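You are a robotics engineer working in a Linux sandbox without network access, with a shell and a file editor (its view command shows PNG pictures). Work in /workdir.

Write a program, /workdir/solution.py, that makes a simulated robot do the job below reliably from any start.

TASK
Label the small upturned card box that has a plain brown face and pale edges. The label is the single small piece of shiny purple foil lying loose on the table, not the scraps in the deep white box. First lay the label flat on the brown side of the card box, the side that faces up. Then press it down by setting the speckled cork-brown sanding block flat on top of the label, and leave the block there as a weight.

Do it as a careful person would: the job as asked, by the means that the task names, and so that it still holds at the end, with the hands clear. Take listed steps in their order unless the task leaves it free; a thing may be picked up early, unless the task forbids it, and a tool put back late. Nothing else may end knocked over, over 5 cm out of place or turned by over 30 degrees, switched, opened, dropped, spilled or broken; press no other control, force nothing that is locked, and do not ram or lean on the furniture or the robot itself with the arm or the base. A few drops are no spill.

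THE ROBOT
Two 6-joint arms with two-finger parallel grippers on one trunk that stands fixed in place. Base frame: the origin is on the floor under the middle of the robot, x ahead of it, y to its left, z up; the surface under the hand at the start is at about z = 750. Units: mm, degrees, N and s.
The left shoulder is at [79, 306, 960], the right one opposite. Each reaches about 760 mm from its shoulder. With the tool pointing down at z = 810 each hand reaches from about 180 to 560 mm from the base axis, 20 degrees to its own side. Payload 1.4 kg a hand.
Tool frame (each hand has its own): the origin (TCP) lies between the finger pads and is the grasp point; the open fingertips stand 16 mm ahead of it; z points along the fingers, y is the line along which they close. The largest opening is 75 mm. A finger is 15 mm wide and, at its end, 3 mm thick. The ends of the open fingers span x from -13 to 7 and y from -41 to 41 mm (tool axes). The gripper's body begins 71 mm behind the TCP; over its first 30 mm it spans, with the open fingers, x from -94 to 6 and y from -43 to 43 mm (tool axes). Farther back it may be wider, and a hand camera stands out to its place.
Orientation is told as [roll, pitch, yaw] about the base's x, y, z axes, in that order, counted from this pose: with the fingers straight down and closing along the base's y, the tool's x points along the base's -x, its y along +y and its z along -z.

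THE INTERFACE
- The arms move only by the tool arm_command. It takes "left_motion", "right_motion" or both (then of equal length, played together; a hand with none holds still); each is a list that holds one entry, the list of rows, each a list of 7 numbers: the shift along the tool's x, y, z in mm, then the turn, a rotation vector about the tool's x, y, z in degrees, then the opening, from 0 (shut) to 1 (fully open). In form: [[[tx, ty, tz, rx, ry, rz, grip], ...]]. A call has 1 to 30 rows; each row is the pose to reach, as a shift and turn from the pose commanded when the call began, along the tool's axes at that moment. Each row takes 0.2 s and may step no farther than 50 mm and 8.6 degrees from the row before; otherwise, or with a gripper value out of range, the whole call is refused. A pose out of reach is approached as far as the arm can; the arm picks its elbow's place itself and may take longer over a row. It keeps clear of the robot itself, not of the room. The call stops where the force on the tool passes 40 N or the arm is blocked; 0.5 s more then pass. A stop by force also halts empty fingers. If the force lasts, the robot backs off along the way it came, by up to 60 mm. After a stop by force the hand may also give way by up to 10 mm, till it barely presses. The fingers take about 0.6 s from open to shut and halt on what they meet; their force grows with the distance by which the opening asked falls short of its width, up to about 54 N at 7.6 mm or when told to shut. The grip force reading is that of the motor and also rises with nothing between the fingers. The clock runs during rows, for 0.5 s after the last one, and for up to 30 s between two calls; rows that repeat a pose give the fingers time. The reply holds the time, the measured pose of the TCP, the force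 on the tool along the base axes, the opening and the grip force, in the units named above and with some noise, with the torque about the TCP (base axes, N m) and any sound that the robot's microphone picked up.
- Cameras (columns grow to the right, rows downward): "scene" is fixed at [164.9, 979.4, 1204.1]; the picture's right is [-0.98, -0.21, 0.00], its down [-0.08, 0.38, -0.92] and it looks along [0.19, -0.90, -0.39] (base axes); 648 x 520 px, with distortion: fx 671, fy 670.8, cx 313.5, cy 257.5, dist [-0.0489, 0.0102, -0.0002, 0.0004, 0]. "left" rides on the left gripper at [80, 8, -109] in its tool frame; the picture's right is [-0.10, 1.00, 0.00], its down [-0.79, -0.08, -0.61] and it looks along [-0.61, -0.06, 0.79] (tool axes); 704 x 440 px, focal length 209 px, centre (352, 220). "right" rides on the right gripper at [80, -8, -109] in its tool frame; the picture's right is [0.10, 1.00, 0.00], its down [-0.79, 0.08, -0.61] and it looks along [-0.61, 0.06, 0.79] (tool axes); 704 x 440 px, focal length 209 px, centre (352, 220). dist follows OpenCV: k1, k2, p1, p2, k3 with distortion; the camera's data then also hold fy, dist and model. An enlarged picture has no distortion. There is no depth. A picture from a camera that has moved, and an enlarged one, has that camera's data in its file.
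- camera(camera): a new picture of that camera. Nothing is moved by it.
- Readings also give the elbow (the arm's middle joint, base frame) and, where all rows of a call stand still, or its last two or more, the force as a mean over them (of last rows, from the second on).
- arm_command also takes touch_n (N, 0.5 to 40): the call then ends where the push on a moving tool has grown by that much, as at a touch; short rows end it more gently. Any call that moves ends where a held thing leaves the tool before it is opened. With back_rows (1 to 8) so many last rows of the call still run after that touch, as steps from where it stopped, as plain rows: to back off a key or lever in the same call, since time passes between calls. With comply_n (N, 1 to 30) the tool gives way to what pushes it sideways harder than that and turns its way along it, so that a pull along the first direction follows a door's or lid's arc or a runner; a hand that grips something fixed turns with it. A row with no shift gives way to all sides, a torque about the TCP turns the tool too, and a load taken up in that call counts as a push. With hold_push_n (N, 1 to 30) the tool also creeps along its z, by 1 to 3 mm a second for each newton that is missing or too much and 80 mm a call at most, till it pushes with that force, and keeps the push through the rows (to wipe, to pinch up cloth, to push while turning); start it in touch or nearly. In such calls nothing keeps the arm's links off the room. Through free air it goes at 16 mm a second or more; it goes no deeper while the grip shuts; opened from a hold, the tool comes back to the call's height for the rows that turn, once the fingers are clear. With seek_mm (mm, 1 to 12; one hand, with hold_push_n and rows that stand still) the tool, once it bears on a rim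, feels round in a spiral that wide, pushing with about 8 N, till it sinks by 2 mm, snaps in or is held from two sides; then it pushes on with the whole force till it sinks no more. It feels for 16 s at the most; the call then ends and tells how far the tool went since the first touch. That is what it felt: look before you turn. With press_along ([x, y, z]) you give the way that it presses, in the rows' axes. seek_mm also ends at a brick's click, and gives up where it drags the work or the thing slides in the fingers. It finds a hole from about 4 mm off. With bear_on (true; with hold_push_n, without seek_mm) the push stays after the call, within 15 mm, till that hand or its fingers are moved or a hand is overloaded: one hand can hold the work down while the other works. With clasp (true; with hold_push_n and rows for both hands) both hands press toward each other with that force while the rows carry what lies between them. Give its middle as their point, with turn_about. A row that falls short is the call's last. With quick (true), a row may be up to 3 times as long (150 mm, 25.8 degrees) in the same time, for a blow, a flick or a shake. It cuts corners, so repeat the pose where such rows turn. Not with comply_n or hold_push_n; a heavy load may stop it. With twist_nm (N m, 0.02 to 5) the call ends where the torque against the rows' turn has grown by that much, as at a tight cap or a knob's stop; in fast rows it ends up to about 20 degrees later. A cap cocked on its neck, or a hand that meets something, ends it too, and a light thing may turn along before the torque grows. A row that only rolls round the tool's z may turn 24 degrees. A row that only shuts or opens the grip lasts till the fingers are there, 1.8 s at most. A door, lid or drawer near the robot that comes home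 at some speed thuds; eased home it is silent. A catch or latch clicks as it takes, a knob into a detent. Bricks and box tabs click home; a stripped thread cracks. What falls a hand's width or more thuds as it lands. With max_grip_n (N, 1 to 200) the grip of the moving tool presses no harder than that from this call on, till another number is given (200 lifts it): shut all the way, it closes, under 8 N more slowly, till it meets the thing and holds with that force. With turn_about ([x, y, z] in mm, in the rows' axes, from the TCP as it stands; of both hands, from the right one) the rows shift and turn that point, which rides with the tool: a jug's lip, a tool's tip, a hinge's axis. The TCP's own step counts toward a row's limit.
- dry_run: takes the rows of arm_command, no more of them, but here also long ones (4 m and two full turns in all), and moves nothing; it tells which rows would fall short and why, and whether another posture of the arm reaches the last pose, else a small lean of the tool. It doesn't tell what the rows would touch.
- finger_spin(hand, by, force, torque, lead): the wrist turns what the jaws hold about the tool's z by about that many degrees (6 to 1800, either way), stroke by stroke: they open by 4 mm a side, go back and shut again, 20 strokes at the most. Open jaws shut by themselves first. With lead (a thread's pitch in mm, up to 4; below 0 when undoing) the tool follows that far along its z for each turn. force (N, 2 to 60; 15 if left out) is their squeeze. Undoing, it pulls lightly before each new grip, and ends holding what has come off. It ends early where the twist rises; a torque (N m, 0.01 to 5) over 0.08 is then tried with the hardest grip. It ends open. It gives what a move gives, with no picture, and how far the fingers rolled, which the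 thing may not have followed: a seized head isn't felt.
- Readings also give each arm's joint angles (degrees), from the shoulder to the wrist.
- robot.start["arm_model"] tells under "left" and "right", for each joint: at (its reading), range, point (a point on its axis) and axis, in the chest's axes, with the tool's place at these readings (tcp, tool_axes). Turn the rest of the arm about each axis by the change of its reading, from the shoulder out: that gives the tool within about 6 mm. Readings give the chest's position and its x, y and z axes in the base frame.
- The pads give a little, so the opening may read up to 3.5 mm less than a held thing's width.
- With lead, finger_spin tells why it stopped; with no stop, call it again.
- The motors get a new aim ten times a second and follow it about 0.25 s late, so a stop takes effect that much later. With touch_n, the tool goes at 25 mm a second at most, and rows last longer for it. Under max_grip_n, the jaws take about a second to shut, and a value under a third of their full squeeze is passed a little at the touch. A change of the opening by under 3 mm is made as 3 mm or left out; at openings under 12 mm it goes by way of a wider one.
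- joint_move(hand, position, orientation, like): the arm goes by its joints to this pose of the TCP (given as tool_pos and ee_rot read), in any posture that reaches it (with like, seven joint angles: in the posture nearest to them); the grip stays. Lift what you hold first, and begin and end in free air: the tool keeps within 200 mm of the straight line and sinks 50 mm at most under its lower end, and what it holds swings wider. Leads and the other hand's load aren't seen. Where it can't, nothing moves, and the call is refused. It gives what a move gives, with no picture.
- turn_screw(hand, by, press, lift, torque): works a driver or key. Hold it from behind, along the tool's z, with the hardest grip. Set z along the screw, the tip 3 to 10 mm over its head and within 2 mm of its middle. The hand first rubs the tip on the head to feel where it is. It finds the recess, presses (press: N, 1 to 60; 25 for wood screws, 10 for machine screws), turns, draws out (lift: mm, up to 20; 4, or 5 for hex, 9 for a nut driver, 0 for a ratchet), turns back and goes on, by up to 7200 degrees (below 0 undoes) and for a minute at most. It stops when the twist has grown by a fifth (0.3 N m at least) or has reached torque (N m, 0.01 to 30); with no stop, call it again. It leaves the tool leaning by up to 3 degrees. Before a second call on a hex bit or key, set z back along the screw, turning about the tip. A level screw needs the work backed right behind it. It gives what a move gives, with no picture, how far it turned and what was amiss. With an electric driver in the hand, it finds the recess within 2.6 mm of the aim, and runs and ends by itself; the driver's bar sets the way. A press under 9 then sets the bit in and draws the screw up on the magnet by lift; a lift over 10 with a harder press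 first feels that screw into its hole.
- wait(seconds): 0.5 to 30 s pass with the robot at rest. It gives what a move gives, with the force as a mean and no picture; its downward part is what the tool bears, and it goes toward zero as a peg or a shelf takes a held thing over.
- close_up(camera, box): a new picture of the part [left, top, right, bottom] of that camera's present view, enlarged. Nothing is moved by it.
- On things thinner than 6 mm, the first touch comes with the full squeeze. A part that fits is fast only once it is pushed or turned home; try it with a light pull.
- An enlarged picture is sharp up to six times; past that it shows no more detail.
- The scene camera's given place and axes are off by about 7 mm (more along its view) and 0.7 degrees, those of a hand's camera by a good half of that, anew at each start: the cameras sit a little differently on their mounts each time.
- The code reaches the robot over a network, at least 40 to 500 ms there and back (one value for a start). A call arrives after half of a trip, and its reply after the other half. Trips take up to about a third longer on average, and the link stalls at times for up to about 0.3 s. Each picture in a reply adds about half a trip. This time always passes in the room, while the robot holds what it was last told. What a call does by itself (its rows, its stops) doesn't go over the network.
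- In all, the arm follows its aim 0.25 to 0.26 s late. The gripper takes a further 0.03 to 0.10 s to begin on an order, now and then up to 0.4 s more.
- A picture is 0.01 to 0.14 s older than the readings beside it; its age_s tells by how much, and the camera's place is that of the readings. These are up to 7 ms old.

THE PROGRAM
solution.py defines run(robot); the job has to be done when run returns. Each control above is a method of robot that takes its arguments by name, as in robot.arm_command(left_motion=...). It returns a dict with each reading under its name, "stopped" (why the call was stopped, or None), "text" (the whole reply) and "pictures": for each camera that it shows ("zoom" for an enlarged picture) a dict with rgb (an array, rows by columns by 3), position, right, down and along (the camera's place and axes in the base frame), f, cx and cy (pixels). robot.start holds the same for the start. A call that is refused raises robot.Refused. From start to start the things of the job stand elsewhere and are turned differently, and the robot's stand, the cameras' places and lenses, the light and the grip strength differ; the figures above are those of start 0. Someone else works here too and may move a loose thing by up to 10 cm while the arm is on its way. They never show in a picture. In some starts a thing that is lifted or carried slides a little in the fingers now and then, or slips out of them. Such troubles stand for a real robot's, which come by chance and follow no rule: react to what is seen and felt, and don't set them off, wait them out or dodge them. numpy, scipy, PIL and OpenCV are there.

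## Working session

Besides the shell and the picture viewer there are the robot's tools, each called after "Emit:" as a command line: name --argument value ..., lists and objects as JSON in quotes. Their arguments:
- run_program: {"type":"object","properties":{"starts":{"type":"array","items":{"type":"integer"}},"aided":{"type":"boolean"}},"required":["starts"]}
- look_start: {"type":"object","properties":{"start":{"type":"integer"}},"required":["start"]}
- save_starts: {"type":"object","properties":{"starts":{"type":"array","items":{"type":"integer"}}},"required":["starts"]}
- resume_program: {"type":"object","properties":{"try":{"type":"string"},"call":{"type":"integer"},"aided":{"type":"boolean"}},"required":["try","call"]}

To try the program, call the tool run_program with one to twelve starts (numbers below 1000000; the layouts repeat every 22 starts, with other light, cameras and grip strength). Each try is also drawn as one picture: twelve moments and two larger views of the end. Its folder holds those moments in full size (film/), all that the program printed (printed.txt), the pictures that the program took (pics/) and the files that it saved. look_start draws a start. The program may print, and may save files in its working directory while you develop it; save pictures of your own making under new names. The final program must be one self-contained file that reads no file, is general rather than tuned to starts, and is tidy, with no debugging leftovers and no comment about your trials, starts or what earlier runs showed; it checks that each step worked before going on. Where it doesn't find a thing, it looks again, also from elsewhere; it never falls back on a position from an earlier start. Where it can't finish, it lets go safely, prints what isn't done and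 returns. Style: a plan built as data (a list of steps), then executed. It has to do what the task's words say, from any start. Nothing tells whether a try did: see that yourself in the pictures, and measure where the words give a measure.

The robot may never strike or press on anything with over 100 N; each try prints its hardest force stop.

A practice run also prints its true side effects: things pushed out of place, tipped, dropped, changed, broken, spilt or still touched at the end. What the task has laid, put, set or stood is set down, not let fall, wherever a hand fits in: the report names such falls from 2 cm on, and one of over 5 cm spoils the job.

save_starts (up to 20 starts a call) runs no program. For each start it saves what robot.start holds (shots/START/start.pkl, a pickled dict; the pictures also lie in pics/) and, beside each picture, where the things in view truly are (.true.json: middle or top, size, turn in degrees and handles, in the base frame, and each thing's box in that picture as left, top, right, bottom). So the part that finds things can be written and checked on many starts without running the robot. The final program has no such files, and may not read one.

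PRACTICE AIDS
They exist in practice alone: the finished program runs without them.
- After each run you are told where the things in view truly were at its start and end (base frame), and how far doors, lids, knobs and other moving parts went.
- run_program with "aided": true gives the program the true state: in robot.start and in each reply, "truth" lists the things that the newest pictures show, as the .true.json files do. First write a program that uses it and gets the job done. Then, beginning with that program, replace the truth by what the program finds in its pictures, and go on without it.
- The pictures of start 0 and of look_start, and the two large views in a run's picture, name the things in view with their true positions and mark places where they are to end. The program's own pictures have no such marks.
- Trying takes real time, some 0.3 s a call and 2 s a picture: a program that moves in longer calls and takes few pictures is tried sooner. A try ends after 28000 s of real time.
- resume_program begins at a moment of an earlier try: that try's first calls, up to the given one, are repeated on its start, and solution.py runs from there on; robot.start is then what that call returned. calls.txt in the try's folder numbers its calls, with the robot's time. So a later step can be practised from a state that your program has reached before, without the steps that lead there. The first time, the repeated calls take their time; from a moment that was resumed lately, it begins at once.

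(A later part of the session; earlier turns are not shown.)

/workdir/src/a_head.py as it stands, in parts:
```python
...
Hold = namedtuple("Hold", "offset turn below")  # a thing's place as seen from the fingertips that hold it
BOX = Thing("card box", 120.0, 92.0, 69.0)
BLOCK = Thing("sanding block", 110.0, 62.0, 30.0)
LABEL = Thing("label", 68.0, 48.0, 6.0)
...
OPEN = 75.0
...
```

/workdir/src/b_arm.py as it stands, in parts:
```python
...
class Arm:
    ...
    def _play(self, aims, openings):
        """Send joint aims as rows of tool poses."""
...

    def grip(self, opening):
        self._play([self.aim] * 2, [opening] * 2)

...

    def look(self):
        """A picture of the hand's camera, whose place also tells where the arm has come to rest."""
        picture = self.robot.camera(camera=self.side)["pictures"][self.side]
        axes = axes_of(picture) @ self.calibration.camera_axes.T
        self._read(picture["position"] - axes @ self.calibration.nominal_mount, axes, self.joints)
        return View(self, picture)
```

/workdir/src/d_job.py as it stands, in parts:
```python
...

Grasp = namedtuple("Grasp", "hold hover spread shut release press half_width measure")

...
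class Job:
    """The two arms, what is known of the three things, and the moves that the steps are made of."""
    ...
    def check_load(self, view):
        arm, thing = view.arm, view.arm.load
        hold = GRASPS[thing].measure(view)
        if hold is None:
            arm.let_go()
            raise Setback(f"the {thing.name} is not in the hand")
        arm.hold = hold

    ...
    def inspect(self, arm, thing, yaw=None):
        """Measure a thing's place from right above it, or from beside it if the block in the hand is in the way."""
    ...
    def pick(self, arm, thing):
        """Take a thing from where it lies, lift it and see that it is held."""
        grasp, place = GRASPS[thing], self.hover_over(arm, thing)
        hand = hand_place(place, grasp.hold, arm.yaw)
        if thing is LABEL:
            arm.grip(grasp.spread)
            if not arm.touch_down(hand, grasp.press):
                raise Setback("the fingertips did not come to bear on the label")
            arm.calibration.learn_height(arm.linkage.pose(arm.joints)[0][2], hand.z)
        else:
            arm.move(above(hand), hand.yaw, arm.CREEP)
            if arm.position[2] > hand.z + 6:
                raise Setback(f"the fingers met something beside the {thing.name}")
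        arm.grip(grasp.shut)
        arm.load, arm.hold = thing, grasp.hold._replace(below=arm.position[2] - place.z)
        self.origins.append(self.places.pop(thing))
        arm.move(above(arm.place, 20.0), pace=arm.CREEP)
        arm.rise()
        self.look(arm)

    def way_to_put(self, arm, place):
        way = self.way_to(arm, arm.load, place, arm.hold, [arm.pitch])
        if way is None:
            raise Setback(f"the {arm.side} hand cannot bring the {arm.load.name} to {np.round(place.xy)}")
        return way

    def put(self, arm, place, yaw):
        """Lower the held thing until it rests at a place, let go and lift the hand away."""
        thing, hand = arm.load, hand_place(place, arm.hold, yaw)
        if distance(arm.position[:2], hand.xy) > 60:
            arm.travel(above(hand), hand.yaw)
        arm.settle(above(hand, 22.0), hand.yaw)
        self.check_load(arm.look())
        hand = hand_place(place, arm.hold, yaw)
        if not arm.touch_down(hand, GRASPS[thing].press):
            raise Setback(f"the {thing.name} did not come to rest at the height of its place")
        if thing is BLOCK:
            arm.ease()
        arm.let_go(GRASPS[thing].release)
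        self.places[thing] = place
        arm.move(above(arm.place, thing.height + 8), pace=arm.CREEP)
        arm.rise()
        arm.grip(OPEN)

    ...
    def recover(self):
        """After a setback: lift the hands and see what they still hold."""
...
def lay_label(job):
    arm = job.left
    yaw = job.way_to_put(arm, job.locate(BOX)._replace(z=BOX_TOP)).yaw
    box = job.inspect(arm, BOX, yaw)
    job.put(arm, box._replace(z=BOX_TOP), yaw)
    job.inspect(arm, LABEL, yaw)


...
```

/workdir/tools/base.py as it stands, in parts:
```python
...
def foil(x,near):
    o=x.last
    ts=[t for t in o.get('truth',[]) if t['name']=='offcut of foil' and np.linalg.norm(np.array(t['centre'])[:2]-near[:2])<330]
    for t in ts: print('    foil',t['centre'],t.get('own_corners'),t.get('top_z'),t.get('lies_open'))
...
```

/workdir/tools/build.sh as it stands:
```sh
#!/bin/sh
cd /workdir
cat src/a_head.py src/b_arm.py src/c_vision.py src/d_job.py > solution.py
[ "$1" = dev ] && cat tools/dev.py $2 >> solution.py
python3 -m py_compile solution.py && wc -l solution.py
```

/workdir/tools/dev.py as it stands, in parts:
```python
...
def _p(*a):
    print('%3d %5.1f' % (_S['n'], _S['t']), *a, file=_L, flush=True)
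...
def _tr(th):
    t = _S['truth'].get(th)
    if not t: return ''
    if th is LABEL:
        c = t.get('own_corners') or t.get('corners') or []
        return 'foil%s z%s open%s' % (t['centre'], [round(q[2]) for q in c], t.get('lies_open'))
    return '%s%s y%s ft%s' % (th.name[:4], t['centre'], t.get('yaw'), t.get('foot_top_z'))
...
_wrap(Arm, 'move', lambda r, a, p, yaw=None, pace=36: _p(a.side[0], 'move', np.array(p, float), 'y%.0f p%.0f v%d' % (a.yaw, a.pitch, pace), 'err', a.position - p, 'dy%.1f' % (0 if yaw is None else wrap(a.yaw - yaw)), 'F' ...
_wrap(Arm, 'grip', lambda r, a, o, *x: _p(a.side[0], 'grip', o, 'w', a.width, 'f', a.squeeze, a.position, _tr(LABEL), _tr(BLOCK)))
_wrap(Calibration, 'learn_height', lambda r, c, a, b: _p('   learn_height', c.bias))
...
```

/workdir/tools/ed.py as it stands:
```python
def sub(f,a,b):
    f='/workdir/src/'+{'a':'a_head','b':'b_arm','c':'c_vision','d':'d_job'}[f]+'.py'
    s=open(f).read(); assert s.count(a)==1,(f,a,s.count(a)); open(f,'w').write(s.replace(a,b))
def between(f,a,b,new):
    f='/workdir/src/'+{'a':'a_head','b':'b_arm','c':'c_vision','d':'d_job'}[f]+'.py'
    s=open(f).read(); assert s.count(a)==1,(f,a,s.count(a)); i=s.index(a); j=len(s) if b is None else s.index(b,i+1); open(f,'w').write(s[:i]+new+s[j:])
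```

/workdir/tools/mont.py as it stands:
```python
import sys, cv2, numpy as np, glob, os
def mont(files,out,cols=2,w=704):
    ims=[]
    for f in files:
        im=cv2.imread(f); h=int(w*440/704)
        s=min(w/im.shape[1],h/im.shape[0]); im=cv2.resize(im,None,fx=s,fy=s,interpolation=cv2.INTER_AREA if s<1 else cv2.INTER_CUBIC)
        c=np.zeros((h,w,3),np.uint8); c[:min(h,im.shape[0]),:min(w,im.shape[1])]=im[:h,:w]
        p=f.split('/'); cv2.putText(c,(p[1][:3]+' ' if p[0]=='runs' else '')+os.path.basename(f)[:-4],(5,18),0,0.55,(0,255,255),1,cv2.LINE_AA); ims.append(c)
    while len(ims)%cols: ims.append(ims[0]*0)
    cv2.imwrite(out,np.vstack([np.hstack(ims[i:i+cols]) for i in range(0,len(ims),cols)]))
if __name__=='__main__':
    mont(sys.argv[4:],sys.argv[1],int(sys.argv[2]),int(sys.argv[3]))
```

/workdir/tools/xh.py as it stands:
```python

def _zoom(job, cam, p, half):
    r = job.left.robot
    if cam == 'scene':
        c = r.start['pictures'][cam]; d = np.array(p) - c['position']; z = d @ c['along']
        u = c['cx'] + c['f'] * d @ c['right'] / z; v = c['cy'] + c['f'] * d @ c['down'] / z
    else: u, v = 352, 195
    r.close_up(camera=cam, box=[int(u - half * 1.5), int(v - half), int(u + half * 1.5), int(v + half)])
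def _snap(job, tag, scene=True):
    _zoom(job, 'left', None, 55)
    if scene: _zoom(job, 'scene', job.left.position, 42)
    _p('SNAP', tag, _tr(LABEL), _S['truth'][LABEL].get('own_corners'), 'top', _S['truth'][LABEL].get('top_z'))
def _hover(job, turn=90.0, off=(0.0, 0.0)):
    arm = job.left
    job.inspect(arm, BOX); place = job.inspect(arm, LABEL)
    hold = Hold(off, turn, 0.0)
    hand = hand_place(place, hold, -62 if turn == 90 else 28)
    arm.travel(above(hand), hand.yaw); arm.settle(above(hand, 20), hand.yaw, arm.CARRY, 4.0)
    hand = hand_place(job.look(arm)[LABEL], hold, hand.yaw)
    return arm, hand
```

View /workdir/runs/011_start0/film.png

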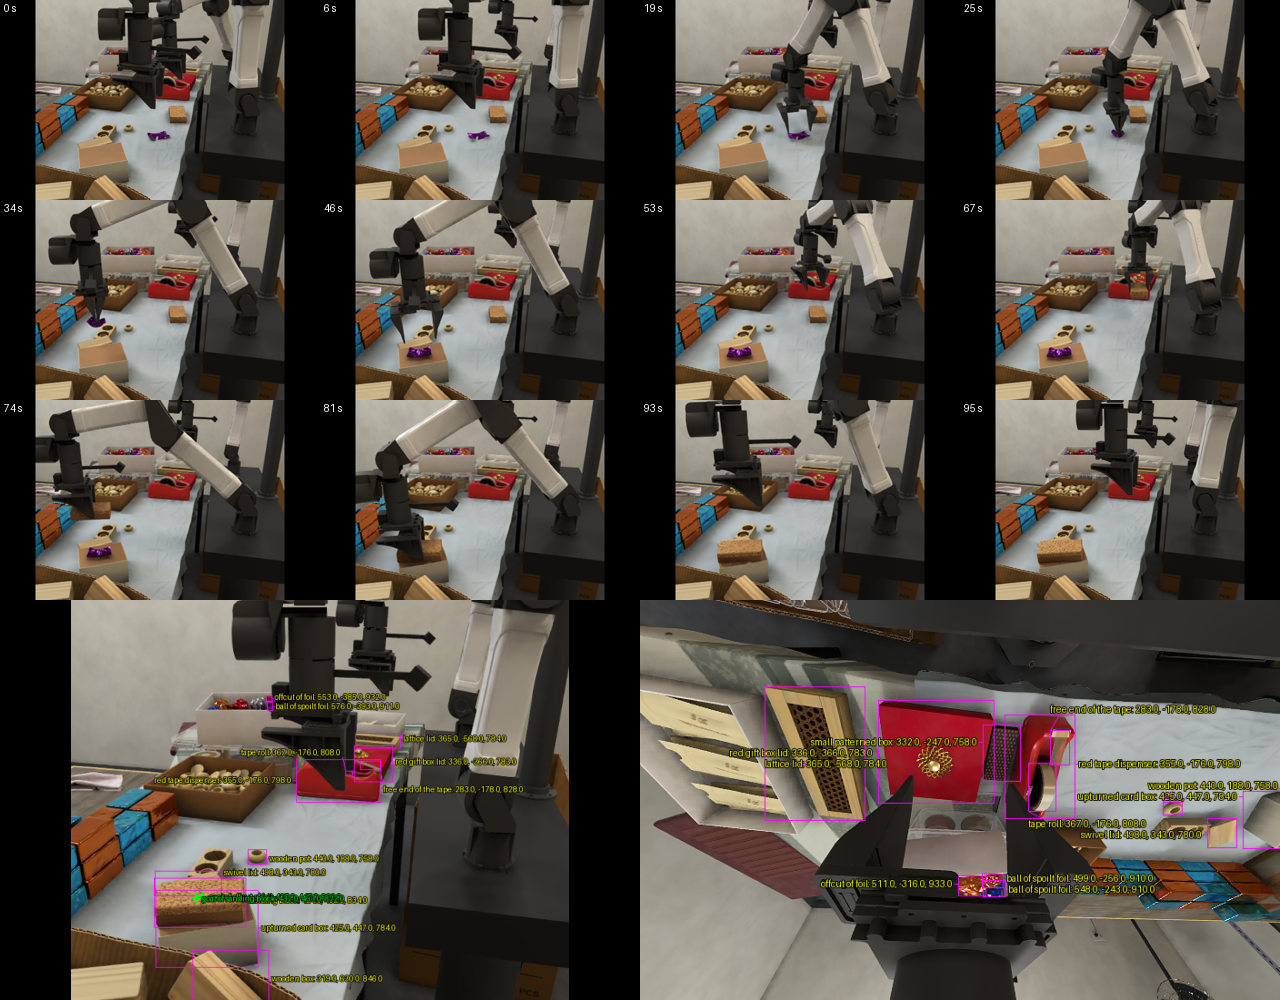

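```bash
cd /workdir && python3 - <<'E'
import pickle
d=pickle.load(open('runs/010_start0/dev.pkl','rb'))
for i in (20,22,25,28,30,32): o=d['log'][i]; print(i,o['t'],o['left_grip_width'],o['left_grasp_force'],[round(r[6]*75,1) for r in o['call'][1]['left_motion'][0]][:9], o['text'].split('chest axes')[1][70:300])
E
grep -E "=====|!!!|grip|LOOK|learn" runs/011_start3/dev.txt | cut -c1-175 | sed -n '6,70p'; python3 - <<'E'
import glob,sys
sys.path.insert(0,'/workdir/tools')
from mont import mont
import os; os.chdir('/workdir')
f=sorted(glob.glob('runs/011_start0/pics/*left.png')); mont(f[4:],'view/a.png',4,400)
E
```

```text
20 29.9 11.4 1.7 [17.0, 12.0, 12.0] 
22 36.7 1.5 17.2 [8.0, 4.0, 0.0, 0.0] 
25 39.6 1.5 17.5 [0.0, 0.0, 0.0, 0.0, 0.0, 0.0, 0.0, 0.0, 0.0] 
28 43.1 1.5 17.0 [0.0, 0.0, 0.0, 0.0, 0.0, 0.0, 0.0, 0.0, 0.0] 
30 60.4 28.5 0.0 [4.0, 8.0, 12.0, 16.0, 20.0, 24.0, 28.0, 28.0] 
32 72.3 50.5 0.1 [32.4, 36.8, 41.2, 45.6, 50.0, 50.0] 
  4   7.2 ===== pick up the label
  6  10.9 l LOOK  labe[  0.8 -10.3  -4.4] | b [-2.4  0.9  1.5] sd [ 0.4  0.5  0.3] tw4.9 m [-6.6  7.3  1.4] 2 
  9  16.4 l LOOK  labe[  2.6 -15.5  -3.3] | b [-2.4  0.9  1.5] sd [ 0.4  0.5  0.3] tw4.9 m [-6.6  7.3  1.4] 3 
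 10  18.3 l grip 22.0 w 22.1 f 0.0 [ 424.3   94.3  769.7] foil[425.0, 105.0, 754.0] z[761, 754, 756, 760] open1.0 sand[474.0, -93.0, 765.0] y-74.0 ft[750.0, 780.0]
 11  20.7    learn_height [-2.3  1.1 -4.2]
 12  22.3 l grip 0.0 w 1.4 f 52.6 [ 428.8   89.4  749.1] foil[426.0, 104.0, 754.0] z[762, 753, 761, 756] open0.76 sand[474.0, -93.0, 765.0] y-74.0 ft[750.0, 780.0]
 15  26.5 l LOOK  | b [-2.3  1.1 -4.2] sd [ 0.4  0.5  0.3] tw4.9 m [-6.6  7.3  1.4] 3 hold [-4.4  0.2] -0.9
 15  26.5 ===== lay the label on the box
 17  33.3 l LOOK  card[-4.   3.5 -2.5] | b [-2.6  1.5  0.5] sd [ 0.5  0.5  0.5] tw4.9 m [-6.6  7.3  1.4] 3 hold [-4.8  0.9] -0.9
 21  40.2 l grip 34.0 w 34.3 f 0.0 [ 441.2  369.7  818.9] foil[448.0, 363.0, 822.0] z[827, 820, 827, 825] open0.98 sand[474.0, -93.0, 765.0] y-74.0 ft[750.0, 780.0]
 24  44.6 l grip 75.0 w 74.4 f 0.1 [ 440.   369.9  863.7] foil[447.0, 363.0, 822.0] z[830, 820, 829, 827] open0.97 sand[474.0, -93.0, 765.0] y-74.0 ft[750.0, 780.0]
 26  45.8 l LOOK  card[-3.8  3.9 -2.6] labe[ -4.5   3.1 -84.7]^ | b [-2.5  1.1  1.3] sd [ 0.5  0.4  0.4] tw4.9 m [-6.6  7.3  1.4] 3 
 26  45.8 ===== bring the block within reach
 26  45.8 ===== pick up the block
 28  51.6 l LOOK  sand[  0.3 -26.7  -1.7] | b [-2.5  0.8  1.7] sd [ 0.6  0.4  1.2] tw4.9 m [-6.6  7.3  1.4] 3 
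 30  53.5 l LOOK  sand[  3.5 -25.5  -1.3] | b [-2.5  0.8  1.9] sd [ 0.6  0.4  1.5] tw4.9 m [-6.6  7.3  1.3] 4 
 30  53.5 !!!!! Setback('the left hand cannot get at the sanding block')
 30  53.5 ===== bring the block within reach
 34  64.1 r LOOK  card[ 0.1  6.2  0.3] sand[-0.6 -0.3  0.2] labe[-4.1 15.2 84.2]^ | b [-1.2 -1.7  5.4] sd [ 0.3  0.4  1.9] tw-1.2 m [-3.   3.1  3.3] 2 
 37  71.8 r LOOK  sand[-0.9 -1.4  0.2] | b [-1.3 -1.6  6.4] sd [ 0.4  0.5  0.9] tw-1.2 m [-3.   3.1  3.2] 3 
 39  76.4 r grip 50.0 w 61.2 f 52.8 [471.4 -90.9 758. ] foil[447.0, 363.0, 822.0] z[830, 820, 829, 827] open0.97 sand[473.0, -93.0, 765.0] y-74.0 ft[750.0, 780.0]
 42  80.6 r LOOK  | b [-1.3 -1.6  6.4] sd [ 0.4  0.5  0.9] tw-1.2 m [-3.   3.1  3.2] 3 hold [ 4.  0.] 8.0
 43  80.6 r LOOK  | b [-1.3 -1.6  6.4] sd [ 0.4  0.5  0.9] tw-1.2 m [-3.   3.1  3.2] 3 hold [ 4.  0.] 8.0
 49  95.1 r grip 75.0 w 74.9 f 0.1 [ 425.1    9.9  760.9] foil[447.0, 363.0, 822.0] z[830, 820, 829, 827] open0.97 sand[430.0, 10.0, 765.0] y1.0 ft[750.0, 780.0]
 52 101.1 r grip 75.0 w 74.9 f 0.0 [409.5  -5.1 862.2] foil[447.0, 363.0, 822.0] z[830, 820, 829, 827] open0.97 sand[430.0, 10.0, 765.0] y1.0 ft[750.0, 780.0]
 54 104.0 r LOOK  card[ 2.2 15.3 -0.2] sand[-0.1 -0.9 -0. ] labe[-0.  16.5 85.5]^ | b [-1.4 -1.   6.6] sd [ 0.5  0.4  1.4] tw-1.2 m [-3.   3.1  3.1] 4 
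 54 104.0 ===== pick up the block
 58 113.7 l LOOK  sand[  0.4 -15.8  -2.6] | b [-2.5  0.9  2.6] sd [ 0.7  0.5  1.4] tw4.9 m [-6.5  7.3  1.2] 5 
 61 118.4 l LOOK  sand[ 0.7 -9.4 -2.1] | b [-2.4  0.9  3.1] sd [ 0.7  0.6  0.9] tw4.9 m [-6.5  7.3  1.2] 6 
 64 121.3 l LOOK  sand[ 1.1 -9.2 -2.2] | b [-2.3  0.9  2.6] sd [ 0.7  0.6  0.9] tw4.9 m [-6.5  7.3  1.2] 7 
 66 125.9 l grip 50.0 w 61.4 f 52.9 [ 426.9    1.   758.9] foil[447.0, 363.0, 822.0] z[830, 820, 829, 827] open0.97 sand[430.0, 10.0, 765.0] y1.0 ft[750.0, 780.0]
 69 130.3 l LOOK  | b [-2.3  0.9  2.6] sd [ 0.7  0.6  0.9] tw4.9 m [-6.5  7.3  1.2] 7 hold [ 3.6  0. ] 8.9
 69 130.3 ===== set the block on the label
 71 135.9 l LOOK  card[ 5.2 -1.8  1.1] labe[  4.   -2.8 -83.1]^ | b [-2.8  2.1 -0.2] sd [ 0.3  0.4  1. ] tw8.7 m [-6.5  7.3  1.2] 7 hold [ 3.6  0. ] 8.9
 79 147.7 l grip 75.0 w 74.9 f 0.1 [ 453.4  356.6  824.4] foil[446.0, 363.0, 819.0] z[819, 819, 819, 819] open1.0 sand[448.0, 358.0, 834.0] y-56.0 ft[819.0, 849.0]
 81 151.9 l grip 75.0 w 74.9 f 0.1 [ 452.6  358.   861.5] foil[446.0, 363.0, 819.0] z[819, 819, 819, 819] open1.0 sand[448.0, 358.0, 834.0] y-56.0 ft[819.0, 849.0]
 82 151.9 ===== take the hands clear
```

View /workdir/view/a.png

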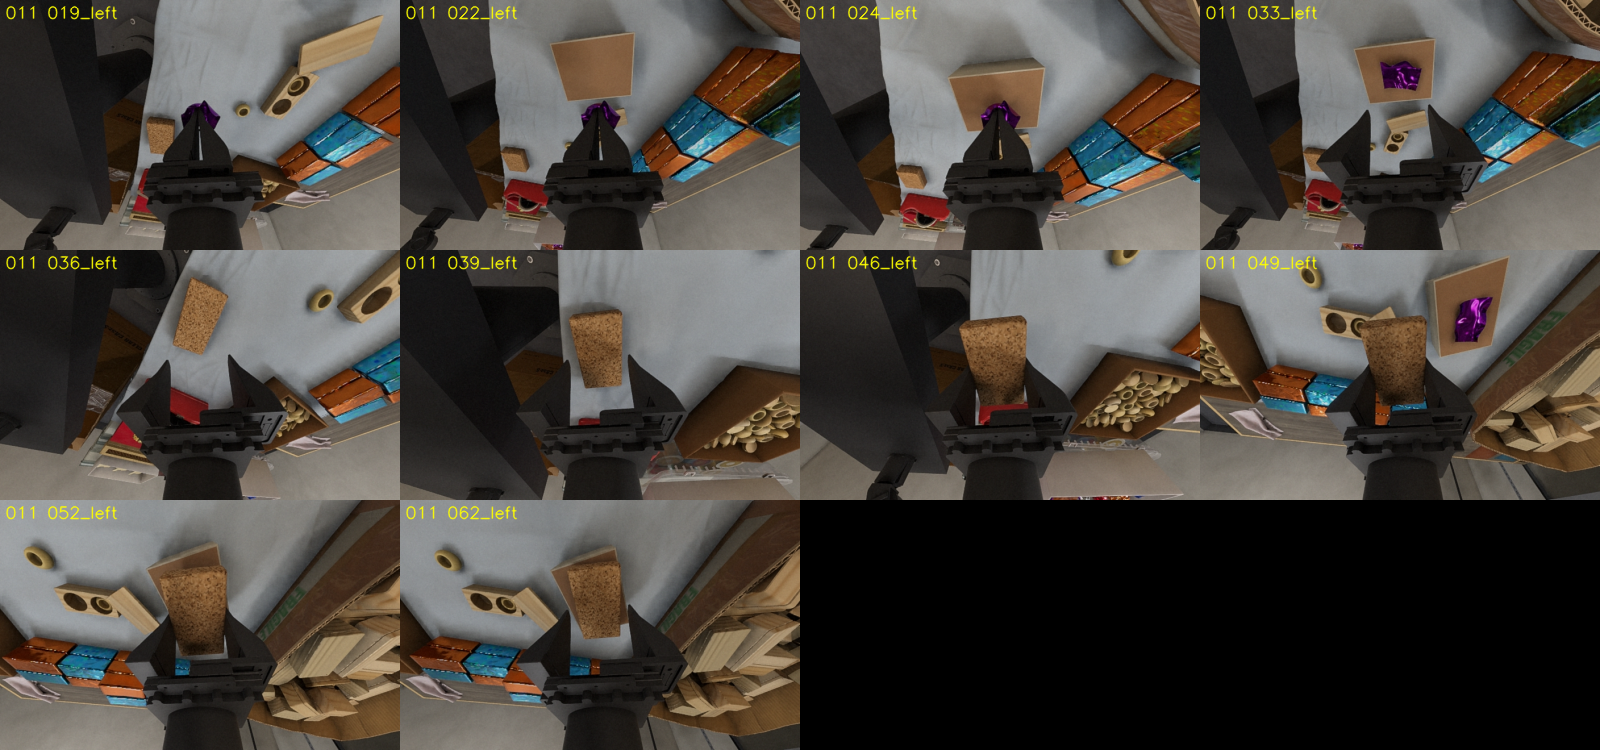

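```bash
cd /workdir && PYTHONPATH=tools python3 - <<'E'
from ed import *
between('b','    def grip(','    def look','''    def grip(self, *openings):
        """Take the fingers through these openings, one after the other."""
        self._play([self.aim] * (len(openings) + 1), [*openings, openings[-1]])

    def let_go(self, *openings):
        self.grip(*openings)
        self.load, self.hold = None, None

''')
between('d','Grasp = namedtuple','Way = ','''Grasp = namedtuple("Grasp", "hold hover spread closing opening press half_width measure")

GRASPS = {
    # The fingertips press on the foil and pinch up a low ridge; opening them on the box draws it flat again.
    LABEL: Grasp(Hold((0.0, 0.0), 90.0, 1.0), hover=20.0, spread=22.0, closing=(17.0, 12.0, 8.0, 4.0, 0.0),
                 opening=(7.0, 14.0, 21.0, 28.0, 36.0), press=5.0, half_width=52.0, measure=label_hold),
    BLOCK: Grasp(Hold((4.0, 0.0), 0.0, 10.0), hover=34.0, spread=OPEN, closing=(68.0, 62.0, 50.0),
                 opening=(OPEN,), press=7.0, half_width=74.0, measure=block_hold),
}
''')
sub('d','arm.grip(grasp.shut)','arm.grip(*grasp.closing)')
sub('d','arm.let_go(GRASPS[thing].release)','arm.let_go(*GRASPS[thing].opening)')
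sub('d','            arm.let_go()','            arm.let_go(OPEN)')
E
sed -i "s/lambda r, a, o, \*x: _p(a.side\[0\], 'grip', o,/lambda r, a, *o: _p(a.side[0], 'grip', o[-1],/" tools/dev.py
cat tools/xh.py - > tools/x2.py <<'E'
def _run(robot):
    job = Job(robot); arm = job.left; job.inspect(arm, BOX)
    G = GRASPS[LABEL]; home = job.inspect(arm, LABEL)
    k = {205: 0, 155: 1, 55: 2, 105: 3, 5: 3}[int(_S['truth'][LABEL]['centre'][1])]
    V = [dict(), dict(spread=18.0, closing=(13.0, 8.0, 4.0, 0.0)), dict(closing=(0.0,), mg=14), dict(closing=(15.0, 8.0, 0.0), press=3.0)]
    real = arm.robot.r; mg = [None]
    class R2:
        def __getattr__(s, n): return getattr(real, n)
        def arm_command(s, **kw):
            if mg[0]: kw['max_grip_n'] = mg[0]
            return real.arm_command(**kw)
    arm.robot.r = R2()
    for c, off in enumerate((0.0, 11.0, -11.0)):
        v = dict(V[(k + c) % 4]); _p('##### variant', v); mg[0] = v.pop('mg', 200)
        GRASPS[LABEL] = G._replace(hold=Hold((0.0, off), 90.0, 1.0), **v)
        try:
            job.pick(arm, LABEL); _zoom(job, 'left', None, 55)
            if c == 1: job.put(arm, home, job.way_to_put(arm, home).yaw)
            else: lay_label(job)
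            _p('##### laid', _tr(LABEL))
        except Setback as e: _p('!!!!!', e); job.recover()
E
tools/build.sh dev tools/x2.py
```

```text
1127 solution.py
```

Emit:
run_program --starts '[0,14,12,4]' --aided true

```text
start 0: the program ran to its end; ended at 156 s after 78 calls; force stops 0; side effects: none; picture: runs/012_start0/film.png
truly, at the start (base frame, mm): offcut of foil middle [325.0, 205.0, 754.0], its own corners [[283.0, 211.0, 761.0], [306.0, 169.0, 754.0], [367.0, 200.0, 756.0], [342.0, 241.0, 760.0]], 100% lying open; upturned card box middle [425.0, 447.0, 784.0], turned -60.0 degrees; sanding block middle [284.0, 40.0, 765.0], turned -77.0 degrees; free end of the tape middle [283.0, -178.0, 828.0], slid to 0.0 (shut 0.0, open 45.0); tape roll middle [367.0, -176.0, 808.0], turned to 0.0 degrees (shut 0.0, open 360.0); red tape dispenser middle [355.0, -176.0, 798.0], turned -89.0 degrees; wooden box middle [319.0, 630.0, 846.0], turned 159.0 degrees; swivel lid middle [498.0, 343.0, 780.0], turned to 128.7 degrees (shut 0.0, open 135.0); swivel lid middle [323.0, 646.0, 851.0], turned to -0.0 degrees (shut 0.0, open 135.0); wooden pot middle [440.0, 188.0, 758.0], turned -50.0 degrees; wooden pot middle [498.0, 278.0, 761.0], turned -80.0 degrees; wooden box middle [500.0, 255.0, 763.0], turned -86.0 degrees; swivel lid middle [256.0, 662.0, 810.0], turned to -0.0 degrees (shut 0.0, open 135.0); small patterned box middle [332.0, -247.0, 758.0], turned -92.0 degrees; swivel lid middle [447.0, 656.0, 866.0], turned to -0.0 degrees (shut 0.0, open 135.0); wooden pot middle [552.0, -77.0, 780.0], turned -95.0 degrees
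truly, at the end (base frame, mm): offcut of foil middle [418.0, 443.0, 824.0], its own corners [[385.0, 443.0, 822.0], [412.0, 415.0, 829.0], [440.0, 438.0, 831.0], [429.0, 473.0, 832.0]], 61% lying open; upturned card box middle [425.0, 447.0, 784.0], turned -60.0 degrees; sanding block middle [284.0, 40.0, 765.0], turned -77.0 degrees; swivel lid middle [498.0, 343.0, 780.0], turned to 128.7 degrees (shut 0.0, open 135.0); free end of the tape middle [283.0, -178.0, 828.0], slid to 0.0 (shut 0.0, open 45.0); red gift box lid middle [336.0, -366.0, 783.0], turned -93.0 degrees; wooden pot middle [498.0, 278.0, 761.0], turned -80.0 degrees; swivel lid middle [447.0, 656.0, 866.0], turned to -0.0 degrees (shut 0.0, open 135.0); wooden box middle [447.0, 656.0, 849.0], turned -157.0 degrees; wooden box middle [500.0, 255.0, 763.0], turned -86.0 degrees; swivel lid middle [538.0, 632.0, 833.0], turned to 0.0 degrees (shut 0.0, open 135.0); wooden box middle [319.0, 630.0, 846.0], turned 159.0 degrees; ball of spoilt foil middle [497.0, -345.0, 911.0], turned -74.0 degrees; small patterned box middle [332.0, -247.0, 758.0], turned -92.0 degrees; swivel lid middle [323.0, 646.0, 851.0], turned to -0.0 degrees (shut 0.0, open 135.0); tape roll middle [367.0, -176.0, 808.0], turned to 0.0 degrees (shut 0.0, open 360.0)
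truly, parts that move: free end of the tape slides from 0 (shut) to 45 (open) mm: 0 at the start, 0 to 0 on the way, 0 at the end; tape roll turns from 0 (shut) to 360 (open) degrees: 0 at the start, 0 to 0 on the way, 0 at the end; swivel lid turns from 0 (shut) to 135 (open) degrees: 128.7 at the start, 128.7 to 128.7 on the way, 128.7 at the end; swivel lid turns from 0 (shut) to 135 (open) degrees: -0 at the start, -0 to -0 on the way, -0 at the end; swivel lid turns from 0 (shut) to 135 (open) degrees: -0 at the start, -0 to -0 on the way, -0 at the end; swivel lid turns from 0 (shut) to 135 (open) degrees: -0 at the start, -0 to -0 on the way, -0 at the end; swivel lid turns from 0 (shut) to 135 (open) degrees: 128.7 at the start, 128.7 to 128.7 on the way, 128.7 at the end; swivel lid turns from 0 (shut) to 135 (open) degrees: 0 at the start, 0 to 0 on the way, 0 at the end

start 14: the program ran to its end; ended at 91 s after 48 calls; force stops 0; side effects: none; picture: runs/012_start14/film.png
truly, at the start (base frame, mm): offcut of foil middle [375.0, 155.0, 754.0], its own corners [[333.0, 161.0, 761.0], [356.0, 119.0, 754.0], [417.0, 150.0, 756.0], [392.0, 191.0, 760.0]], 100% lying open; upturned card box middle [335.0, 264.0, 784.0], turned 93.0 degrees; sanding block middle [349.0, -8.0, 765.0], turned -86.0 degrees; free end of the tape middle [333.0, -228.0, 828.0], slid to 0.0 (shut 0.0, open 45.0); tape roll middle [417.0, -226.0, 808.0], turned to 0.0 degrees (shut 0.0, open 360.0); red tape dispenser middle [405.0, -226.0, 798.0], turned -89.0 degrees; wooden pot middle [490.0, 138.0, 758.0], turned -50.0 degrees; swivel lid middle [548.0, 293.0, 780.0], turned to 128.7 degrees (shut 0.0, open 135.0); wooden pot middle [548.0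, 228.0, 761.0], turned -80.0 degrees; small patterned box middle [382.0, -297.0, 758.0], turned -92.0 degrees; wooden box middle [550.0, 205.0, 763.0], turned -86.0 degrees; wooden box middle [369.0, 580.0, 846.0], turned 159.0 degrees; swivel lid middle [373.0, 596.0, 851.0], turned to -0.0 degrees (shut 0.0, open 135.0); wooden pot middle [636.0, -50.0, 783.0], turned 123.0 degrees; swivel lid middle [306.0, 612.0, 810.0], turned to -0.0 degrees (shut 0.0, open 135.0); ball of spoilt foil middle [549.0, -306.0, 910.0], turned 98.0 degrees
truly, at the end (base frame, mm): offcut of foil middle [385.0, 152.0, 755.0], its own corners [[384.0, 162.0, 759.0], [361.0, 138.0, 756.0], [403.0, 122.0, 760.0], [417.0, 167.0, 756.0]], 70% lying open; upturned card box middle [335.0, 264.0, 784.0], turned 93.0 degrees; sanding block middle [349.0, -8.0, 765.0], turned -86.0 degrees; wooden pot middle [490.0, 138.0, 758.0], turned -50.0 degrees; free end of the tape middle [333.0, -228.0, 828.0], slid to 0.0 (shut 0.0, open 45.0); wooden box middle [550.0, 205.0, 763.0], turned -86.0 degrees; wooden pot middle [548.0, 228.0, 761.0], turned -80.0 degrees; swivel lid middle [548.0, 293.0, 780.0], turned to 128.7 degrees (shut 0.0, open 135.0); red gift box lid middle [386.0, -416.0, 783.0], turned -93.0 degrees; tape roll middle [417.0, -226.0, 808.0], turned to 0.0 degrees (shut 0.0, open 360.0); small patterned box middle [382.0, -297.0, 758.0], turned -92.0 degrees; red tape dispenser middle [405.0, -226.0, 798.0], turned -89.0 degrees; ball of spoilt foil middle [549.0, -306.0, 910.0], turned 98.0 degrees; ball of spoilt foil middle [598.0, -293.0, 910.0], turned 51.0 degrees; wrapped parcel middle [736.0, 170.0, 801.0], turned -90.0 degrees; wrapped parcel middle [733.0, 64.0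, 801.0], turned -91.0 degrees
truly, parts that move: free end of the tape slides from 0 (shut) to 45 (open) mm: 0 at the start, 0 to 0 on the way, 0 at the end; tape roll turns from 0 (shut) to 360 (open) degrees: 0 at the start, 0 to 0 on the way, 0 at the end; swivel lid turns from 0 (shut) to 135 (open) degrees: 128.7 at the start, 128.7 to 128.7 on the way, 128.7 at the end; swivel lid turns from 0 (shut) to 135 (open) degrees: -0 at the start, -0 to -0 on the way, -0 at the end; swivel lid turns from 0 (shut) to 135 (open) degrees: -0 at the start, -0 to -0 on the way, -0 at the end; swivel lid turns from 0 (shut) to 135 (open) degrees: 128.7 at the start, 128.7 to 128.7 on the way, 128.7 at the end

start 12: the program ran to its end; ended at 91 s after 57 calls; force stops 0; side effects: none; picture: runs/012_start12/film.png
truly, at the start (base frame, mm): offcut of foil middle [275.0, 55.0, 754.0], its own corners [[233.0, 61.0, 761.0], [256.0, 19.0, 754.0], [317.0, 50.0, 756.0], [292.0, 91.0, 760.0]], 100% lying open; upturned card box middle [264.0, 207.0, 784.0], turned 153.0 degrees; sanding block middle [400.0, -86.0, 765.0], turned 89.0 degrees; swivel lid middle [447.0, 193.0, 780.0], turned to 128.7 degrees (shut 0.0, open 135.0); wooden pot middle [448.0, 128.0, 761.0], turned -80.0 degrees; wooden box middle [450.0, 105.0, 763.0], turned -86.0 degrees; wooden pot middle [390.0, 38.0, 758.0], turned -50.0 degrees; wrapped parcel middle [635.0, 177.0, 834.0], turned -89.0 degrees; wooden box middle [269.0, 480.0, 846.0], turned 159.0 degrees; wrapped parcel middle [632.0, 176.0, 801.0], turned -90.0 degrees; free end of the tape middle [233.0, -328.0, 828.0], slid to 0.0 (shut 0.0, open 45.0); wrapped parcel middle [635.0, 281.0, 834.0],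 turned -89.0 degrees; swivel lid middle [273.0, 496.0, 851.0], turned to -0.0 degrees (shut 0.0, open 135.0); swivel lid middle [397.0, 506.0, 866.0], turned to -0.0 degrees (shut 0.0, open 135.0); wooden box middle [397.0, 506.0, 849.0], turned -157.0 degrees; wrapped parcel middle [633.0, 281.0, 801.0], turned -89.0 degrees
truly, at the end (base frame, mm): offcut of foil middle [363.0, 226.0, 823.0], its own corners [[330.0, 208.0, 827.0], [373.0, 191.0, 827.0], [389.0, 240.0, 832.0], [356.0, 258.0, 831.0]], 85% lying open; upturned card box middle [356.0, 219.0, 784.0], turned 155.0 degrees; sanding block middle [400.0, -86.0, 765.0], turned 89.0 degrees; swivel lid middle [447.0, 193.0, 780.0], turned to 128.7 degrees (shut 0.0, open 135.0); free end of the tape middle [233.0, -328.0, 828.0], slid to 0.0 (shut 0.0, open 45.0); wooden pot middle [448.0, 128.0, 761.0], turned -80.0 degrees; tape roll middle [317.0, -326.0, 808.0], turned to 0.0 degrees (shut 0.0, open 360.0); wooden box middle [450.0, 105.0, 763.0], turned -86.0 degrees; ball of spoilt foil middle [449.0, -406.0, 910.0], turned 98.0 degrees; red tape dispenser middle [305.0, -326.0, 798.0], turned -89.0 degrees; wooden pot middle [390.0, 38.0, 758.0], turned -50.0 degrees; small patterned box middle [282.0, -397.0, 758.0], turned -92.0 degrees; offcut of foil middle [461.0, -466.0, 933.0], its own corners [[422.0, -427.0, 920.0], [449.0, -521.0, 932.0], [502.0, -505.0, 946.0], [476.0, -413.0, 927.0]], 100% lying open; wrapped parcel middle [635.0, 177.0, 834.0], turned -89.0 degrees; red gift box lid middle [286.0, -516.0, 783.0], turned -93.0 degrees; wrapped parcel middle [635.0, 281.0, 834.0], turned -89.0 degrees
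truly, parts that move: swivel lid turns from 0 (shut) to 135 (open) degrees: 128.7 at the start, 128.7 to 128.7 on the way, 128.7 at the end; free end of the tape slides from 0 (shut) to 45 (open) mm: 0 at the start, 0 to 0 on the way, 0 at the end; swivel lid turns from 0 (shut) to 135 (open) degrees: -0 at the start, -0 to -0 on the way, -0 at the end; swivel lid turns from 0 (shut) to 135 (open) degrees: -0 at the start, -0 to -0 on the way, -0 at the end; tape roll turns from 0 (shut) to 360 (open) degrees: 0 at the start, 0 to 0 on the way, 0 at the end; swivel lid turns from 0 (shut) to 135 (open) degrees: 128.7 at the start, 128.7 to 128.7 on the way, 128.7 at the end

start 4: the program ran to its end; ended at 127 s after 65 calls; force stops 0; side effects: none; picture: runs/012_start4/film.png
truly, at the start (base frame, mm): offcut of foil middle [325.0, 5.0, 754.0], its own corners [[283.0, 11.0, 761.0], [306.0, -31.0, 754.0], [367.0, 0.0, 756.0], [342.0, 41.0, 760.0]], 100% lying open; upturned card box middle [363.0, 238.0, 784.0], turned 142.0 degrees; sanding block middle [276.0, -87.0, 765.0], turned -80.0 degrees; wooden pot middle [440.0, -12.0, 758.0], turned -50.0 degrees; wooden pot lid middle [557.0, -188.0, 782.0], turned -108.0 degrees; wooden pot middle [555.0, -209.0, 779.0], turned -115.0 degrees; tape roll middle [367.0, -376.0, 808.0], turned to 0.0 degrees (shut 0.0, open 360.0); free end of the tape middle [283.0, -378.0, 828.0], slid to 0.0 (shut 0.0, open 45.0); wooden pot middle [586.0, -200.0, 783.0], turned 123.0 degrees; wooden pot middle [585.0, -186.0, 762.0], turned 165.0 degrees; red tape dispenser middle [355.0, -376.0, 798.0], turned -89.0 degrees; wooden pot lid middle [584.0, -227.0, 774.0], turned -86.0 degrees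; wooden pot lid middle [583.0, -264.0, 776.0], turned -90.0 degrees; wooden box middle [319.0, 430.0, 846.0], turned 159.0 degrees; wooden box middle [500.0, 55.0, 763.0], turned -86.0 degrees; wooden pot lid middle [621.0, -190.0, 783.0], turned -85.0 degrees
truly, at the end (base frame, mm): offcut of foil middle [322.0, 4.0, 754.0], its own corners [[297.0, 0.0, 763.0], [320.0, -27.0, 751.0], [358.0, 7.0, 758.0], [324.0, 38.0, 761.0]], 75% lying open; upturned card box middle [363.0, 238.0, 784.0], turned 142.0 degrees; sanding block middle [277.0, -87.0, 765.0], turned -80.0 degrees; wooden pot middle [440.0, -12.0, 758.0], turned -50.0 degrees; free end of the tape middle [283.0, -378.0, 828.0], slid to 0.0 (shut 0.0, open 45.0); wooden box middle [500.0, 55.0, 763.0], turned -86.0 degrees; tape roll middle [367.0, -376.0, 808.0], turned to 0.0 degrees (shut 0.0, open 360.0); wooden pot middle [498.0, 78.0, 761.0], turned -80.0 degrees; swivel lid middle [497.0, 143.0, 780.0], turned to 128.7 degrees (shut 0.0, open 135.0); red tape dispenser middle [355.0, -376.0, 798.0], turned -89.0 degrees; small patterned box middle [332.0, -447.0, 758.0], turned -92.0 degrees; wooden pot lid middle [557.0, -188.0, 782.0], turned -108.0 degrees; offcut of foil middle [511.0, -516.0, 933.0], its own corners [[472.0, -477.0, 920.0], [499.0, -571.0, 932.0], [552.0, -555.0, 946.0], [526.0, -463.0, 927.0]], 100% lying open; red gift box lid middle [336.0, -566.0, 783.0], turned -93.0 degrees; ball of spoilt foil middle [497.0, -545.0, 911.0], turned -74.0 degrees; wooden pot middle [586.0, -200.0, 783.0], turned 123.0 degrees
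truly, parts that move: tape roll turns from 0 (shut) to 360 (open) degrees: 0 at the start, 0 to 0 on the way, 0 at the end; free end of the tape slides from 0 (shut) to 45 (open) mm: 0 at the start, 0 to 0 on the way, 0 at the end; swivel lid turns from 0 (shut) to 135 (open) degrees: -0 at the start, -0 to -0 on the way, -0 at the end; swivel lid turns from 0 (shut) to 135 (open) degrees: 128.7 at the start, 128.7 to 128.7 on the way, 128.7 at the end; swivel lid turns from 0 (shut) to 135 (open) degrees: -0 at the start, -0 to -0 on the way, -0 at the end; swivel lid turns from 0 (shut) to 135 (open) degrees: -0 at the start, -0 to -0 on the way, -0 at the end; swivel lid turns from 0 (shut) to 135 (open) degrees: 0 at the start, 0 to 0 on the way, 0 at the end; swivel lid turns from 0 (shut) to 135 (open) degrees: 0 at the start, 0 to 0 on the way, 0 at the end
```

```bash
cd /workdir && cat > tools/pin.sh <<'E'
for d in "$@"; do echo "--- $d"; grep -E "#####|!!!|grip (0.0|36.0|[2-6][0-9].0 w .* open0)|v5 err \[.* [4-9]\.[0-9]\]|v5 err \[.* 1[0-9]\.[0-9]\]|hold \[" $d/dev.txt | sed -E 's/sand\[.*//; s/\| b .* hold/hold/; s/move \[[^]]*\] y[-0-9]+ p[0-9]+ v5//; s/dy[-0-9.]+//; s/w[0-9.]+ foil.*//; s/ +/ /g' | cut -c1-150; done
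E
sh tools/pin.sh runs/012_start{0,14,12,4} | grep -v LOOK
```

```text
--- runs/012_start0
 6 12.3 ##### variant {}
 13 24.2 l err [-3.8 2. 8. ] F [-3.3 0.5 9.3] w22.0 
 14 31.4 l grip 0.0 w 1.5 f 13.1 [ 322.7 208.8 751. ] foil[326.0, 203.0, 758.0] z[759, 761, 765, 775] open0.62 
 23 46.6 l err [-0.2 0.9 5. ] F [ 0. -0.4 4.7] 
 24 48.0 l err [-0.1 0.5 7.4] F [-1.4 -0.6 6. ] 
 25 54.9 l grip 36.0 w 36.1 f 0.2 [ 427.4 457. 820. ] foil[425.0, 450.0, 821.0] z[820, 819, 828, 822] open0.99 
 30 60.8 ##### laid foil[423.0, 449.0, 822.0] z[822, 819, 829, 825] open0.98
 30 60.8 ##### variant {'spread': 18.0, 'closing': (13.0, 8.0, 4.0, 0.0)}
 39 78.9 l err [-0.2 0. 4.4] F [-1.8 -0.6 3.7] w17.9 
 40 80.4 l err [-0.5 1.2 6.8] F [-3.2 -1.3 6. ] w17.9 
 41 87.2 l grip 0.0 w 1.5 f 7.4 [ 412.8 449.9 819.9] foil[423.0, 447.0, 823.0] z[827, 821, 832, 832] open0.73 
 49 102.1 l err [-2.4 -0.4 4.9] F [-5.3 0.4 6.6] 
 50 103.5 l err [-2.7 -0.3 7.2] F [-1.5 -1.6 10.8] 
 51 105.9 l grip 36.0 w 35.7 f 0.1 [ 314.4 206.7 751.5] foil[313.0, 200.0, 752.0] z[752, 751, 760, 753] open0.88 
 54 111.3 ##### laid foil[311.0, 201.0, 753.0] z[756, 753, 761, 754] open0.84
 54 111.3 ##### variant {'closing': (0.0,), 'mg': 14}
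 60 125.9 l grip 22.0 w 20.9 f 0.1 [ 317.6 207. 768.9] foil[311.0, 201.0, 753.0] z[756, 753, 761, 754] open0.84 
 61 128.4 l err [-1.6 1.6 7.2] F [-3.3 2.6 9.1] w20.9 
 62 130.9 l grip 0.0 w 1.5 f 17.7 [ 322.7 204.8 750.9] foil[316.0, 202.0, 754.0] z[752, 761, 760, 761] open0.56 
 71 146.5 l err [ 0.4 -0.3 5. ] F [ 1.4 1.1 4.1] 
 72 148.0 l err [ 0.4 0.1 7.2] F [-1.1 -0.2 5.3] 
 73 150.2 l grip 36.0 w 36.1 f 0.0 [ 436.8 456.6 819.9] foil[419.0, 444.0, 823.0] z[821, 831, 828, 830] open0.58 
 78 156.0 ##### laid foil[418.0, 443.0, 824.0] z[822, 829, 831, 832] open0.61
--- runs/012_start14
 6 11.0 ##### variant {'spread': 18.0, 'closing': (13.0, 8.0, 4.0, 0.0)}
 13 23.9 l err [-0.9 0.4 8.7] F [ 0.2 -0.4 7.3] w17.7 
 14 26.9 l grip 0.0 w 0.0 f 39.9 [ 372. 156.8 750.9] foil[381.0, 158.0, 755.0] z[756, 763, 762, 761] open0.88 
 18 33.5 !!!!! the label is not in the hand
 18 33.5 ##### variant {'closing': (0.0,), 'mg': 14}
 28 53.9 l grip 22.0 w 20.9 f 0.0 [ 366.1 154.4 769.8] foil[378.0, 159.0, 755.0] z[757, 765, 762, 760] open0.89 
 29 56.5 l err [-0.6 0.2 7.6] F [-1.7 0.2 6.4] w20.9 
 30 59.6 l grip 0.0 w 1.6 f 15.9 [ 367. 156.1 751. ] foil[379.0, 151.0, 756.0] z[763, 750, 764, 771] open0.65 
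 34 66.2 !!!!! the label is not in the hand
 34 66.2 ##### variant {'closing': (15.0, 8.0, 0.0), 'press': 3.0}
 42 79.4 l grip 22.0 w 22.3 f 0.0 [ 385.7 148.5 767.8] foil[381.0, 141.0, 754.0] z[761, 753, 757, 757] open0.71 
 43 81.8 l err [-1.2 -0.8 4.7] F [ 0.9 -1.6 5.2] w22.3 
 44 84.0 l grip 0.0 w 0.0 f 40.0 [ 387.5 150.4 750.8] foil[385.0, 151.0, 754.0] z[759, 756, 758, 757] open0.7 
 48 90.7 !!!!! the label is not in the hand
--- runs/012_start12
 6 9.4 ##### variant {'closing': (0.0,), 'mg': 14}
 13 22.5 l err [-0.7 0.9 7.5] F [-0.9 1. 7.2] w21.2 
 14 24.5 l grip 0.0 w 0.0 f 9.1 [ 268.1 56.3 750.9] foil[278.0, 57.0, 755.0] z[759, 763, 767, 771] open1.0 
 18 30.2 !!!!! the label is not in the hand
 18 30.2 ##### variant {'closing': (15.0, 8.0, 0.0), 'press': 3.0}
 27 44.7 l err [-1.3 0.8 6. ] F [-1.6 0.7 6.3] w21.8 
 28 46.9 l grip 0.0 w 0.0 f 36.8 [ 266.2 54.5 750.7] foil[281.0, 66.0, 754.0] z[758, 758, 763, 768] open1.0 
 32 52.6 !!!!! the label is not in the hand
 32 52.6 ##### variant {}
 41 66.2 l err [ 0.5 -0.2 7.3] F [ 1.5 -1.9 7.5] w22.0 
 42 69.2 l grip 0.0 w 1.4 f 55.7 [ 287. 74.2 750.8] foil[284.0, 70.0, 754.0] z[759, 758, 762, 763] open0.73 
 51 82.6 l err [-1.3 0.1 5.9] F [ 0.6 0.2 6.1] 
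 52 85.2 l grip 36.0 w 35.8 f 0.1 [ 360.6 225.4 821.4] foil[363.0, 227.0, 822.0] z[826, 827, 831, 831] open0.85 
 57 90.8 ##### laid foil[363.0, 226.0, 823.0] z[827, 827, 832, 831] open0.85
--- runs/012_start4
 6 12.1 ##### variant {'closing': (15.0, 8.0, 0.0), 'press': 3.0}
 15 28.1 l err [-0.1 -1.1 5.3] F [ 2.2 -4. 4.4] w22.4 
 16 30.3 l grip 0.0 w 1.6 f 38.9 [ 316.3 0.1 751. ] foil[325.0, 8.0, 755.0] z[763, 761, 760, 759] open0.69 
 26 49.5 l err [-0.4 0.7 4.5] F [-4.1 1.1 6.2] 
 27 53.5 l grip 36.0 w 35.9 f 0.1 [ 368.6 236. 819.7] foil[364.0, 232.0, 822.0] z[826, 830, 822, 825] open0.94 
 32 60.4 ##### laid foil[363.0, 232.0, 822.0] z[828, 829, 823, 827] open0.9
 32 60.4 ##### variant {}
 38 70.4 l grip 22.0 w 22.4 f 0.0 [ 353.7 220.6 838.3] foil[363.0, 232.0, 822.0] z[828, 829, 823, 827] open0.9 
 39 73.1 l err [ 0.1 0.9 4.5] F [-2. -1.1 5.4] w22.4 
 40 74.9 l err [-0.3 -0.3 6.7] F [ 2.5 -0.6 9.8] w22.4 
 41 78.0 l grip 0.0 w 1.6 f 54.9 [ 350.7 221.6 819.9] foil[359.0, 228.0, 825.0] z[825, 827, 834, 842] open0.55 
 49 95.0 l err [-1. -1.2 6.2] F [-0.4 0.7 4.4] 
 50 97.6 l grip 36.0 w 35.9 f 0.0 [307.1 -5.5 752.5] foil[317.0, -2.0, 754.0] z[761, 751, 756, 759] open0.73 
 53 103.9 ##### laid foil[315.0, 0.0, 754.0] z[762, 751, 756, 763] open0.74
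 53 103.9 ##### variant {'spread': 18.0, 'closing': (13.0, 8.0, 4.0, 0.0)}
 60 116.6 l err [-2.3 1.2 6.3] F [-1.4 1.5 5.6] w18.2 
 61 119.3 l grip 0.0 w 0.0 f 42.0 [ 321.5 2.4 750.8] foil[323.0, 3.0, 754.0] z[766, 751, 757, 758] open0.74 
 65 126.4 !!!!! the label is not in the hand
```

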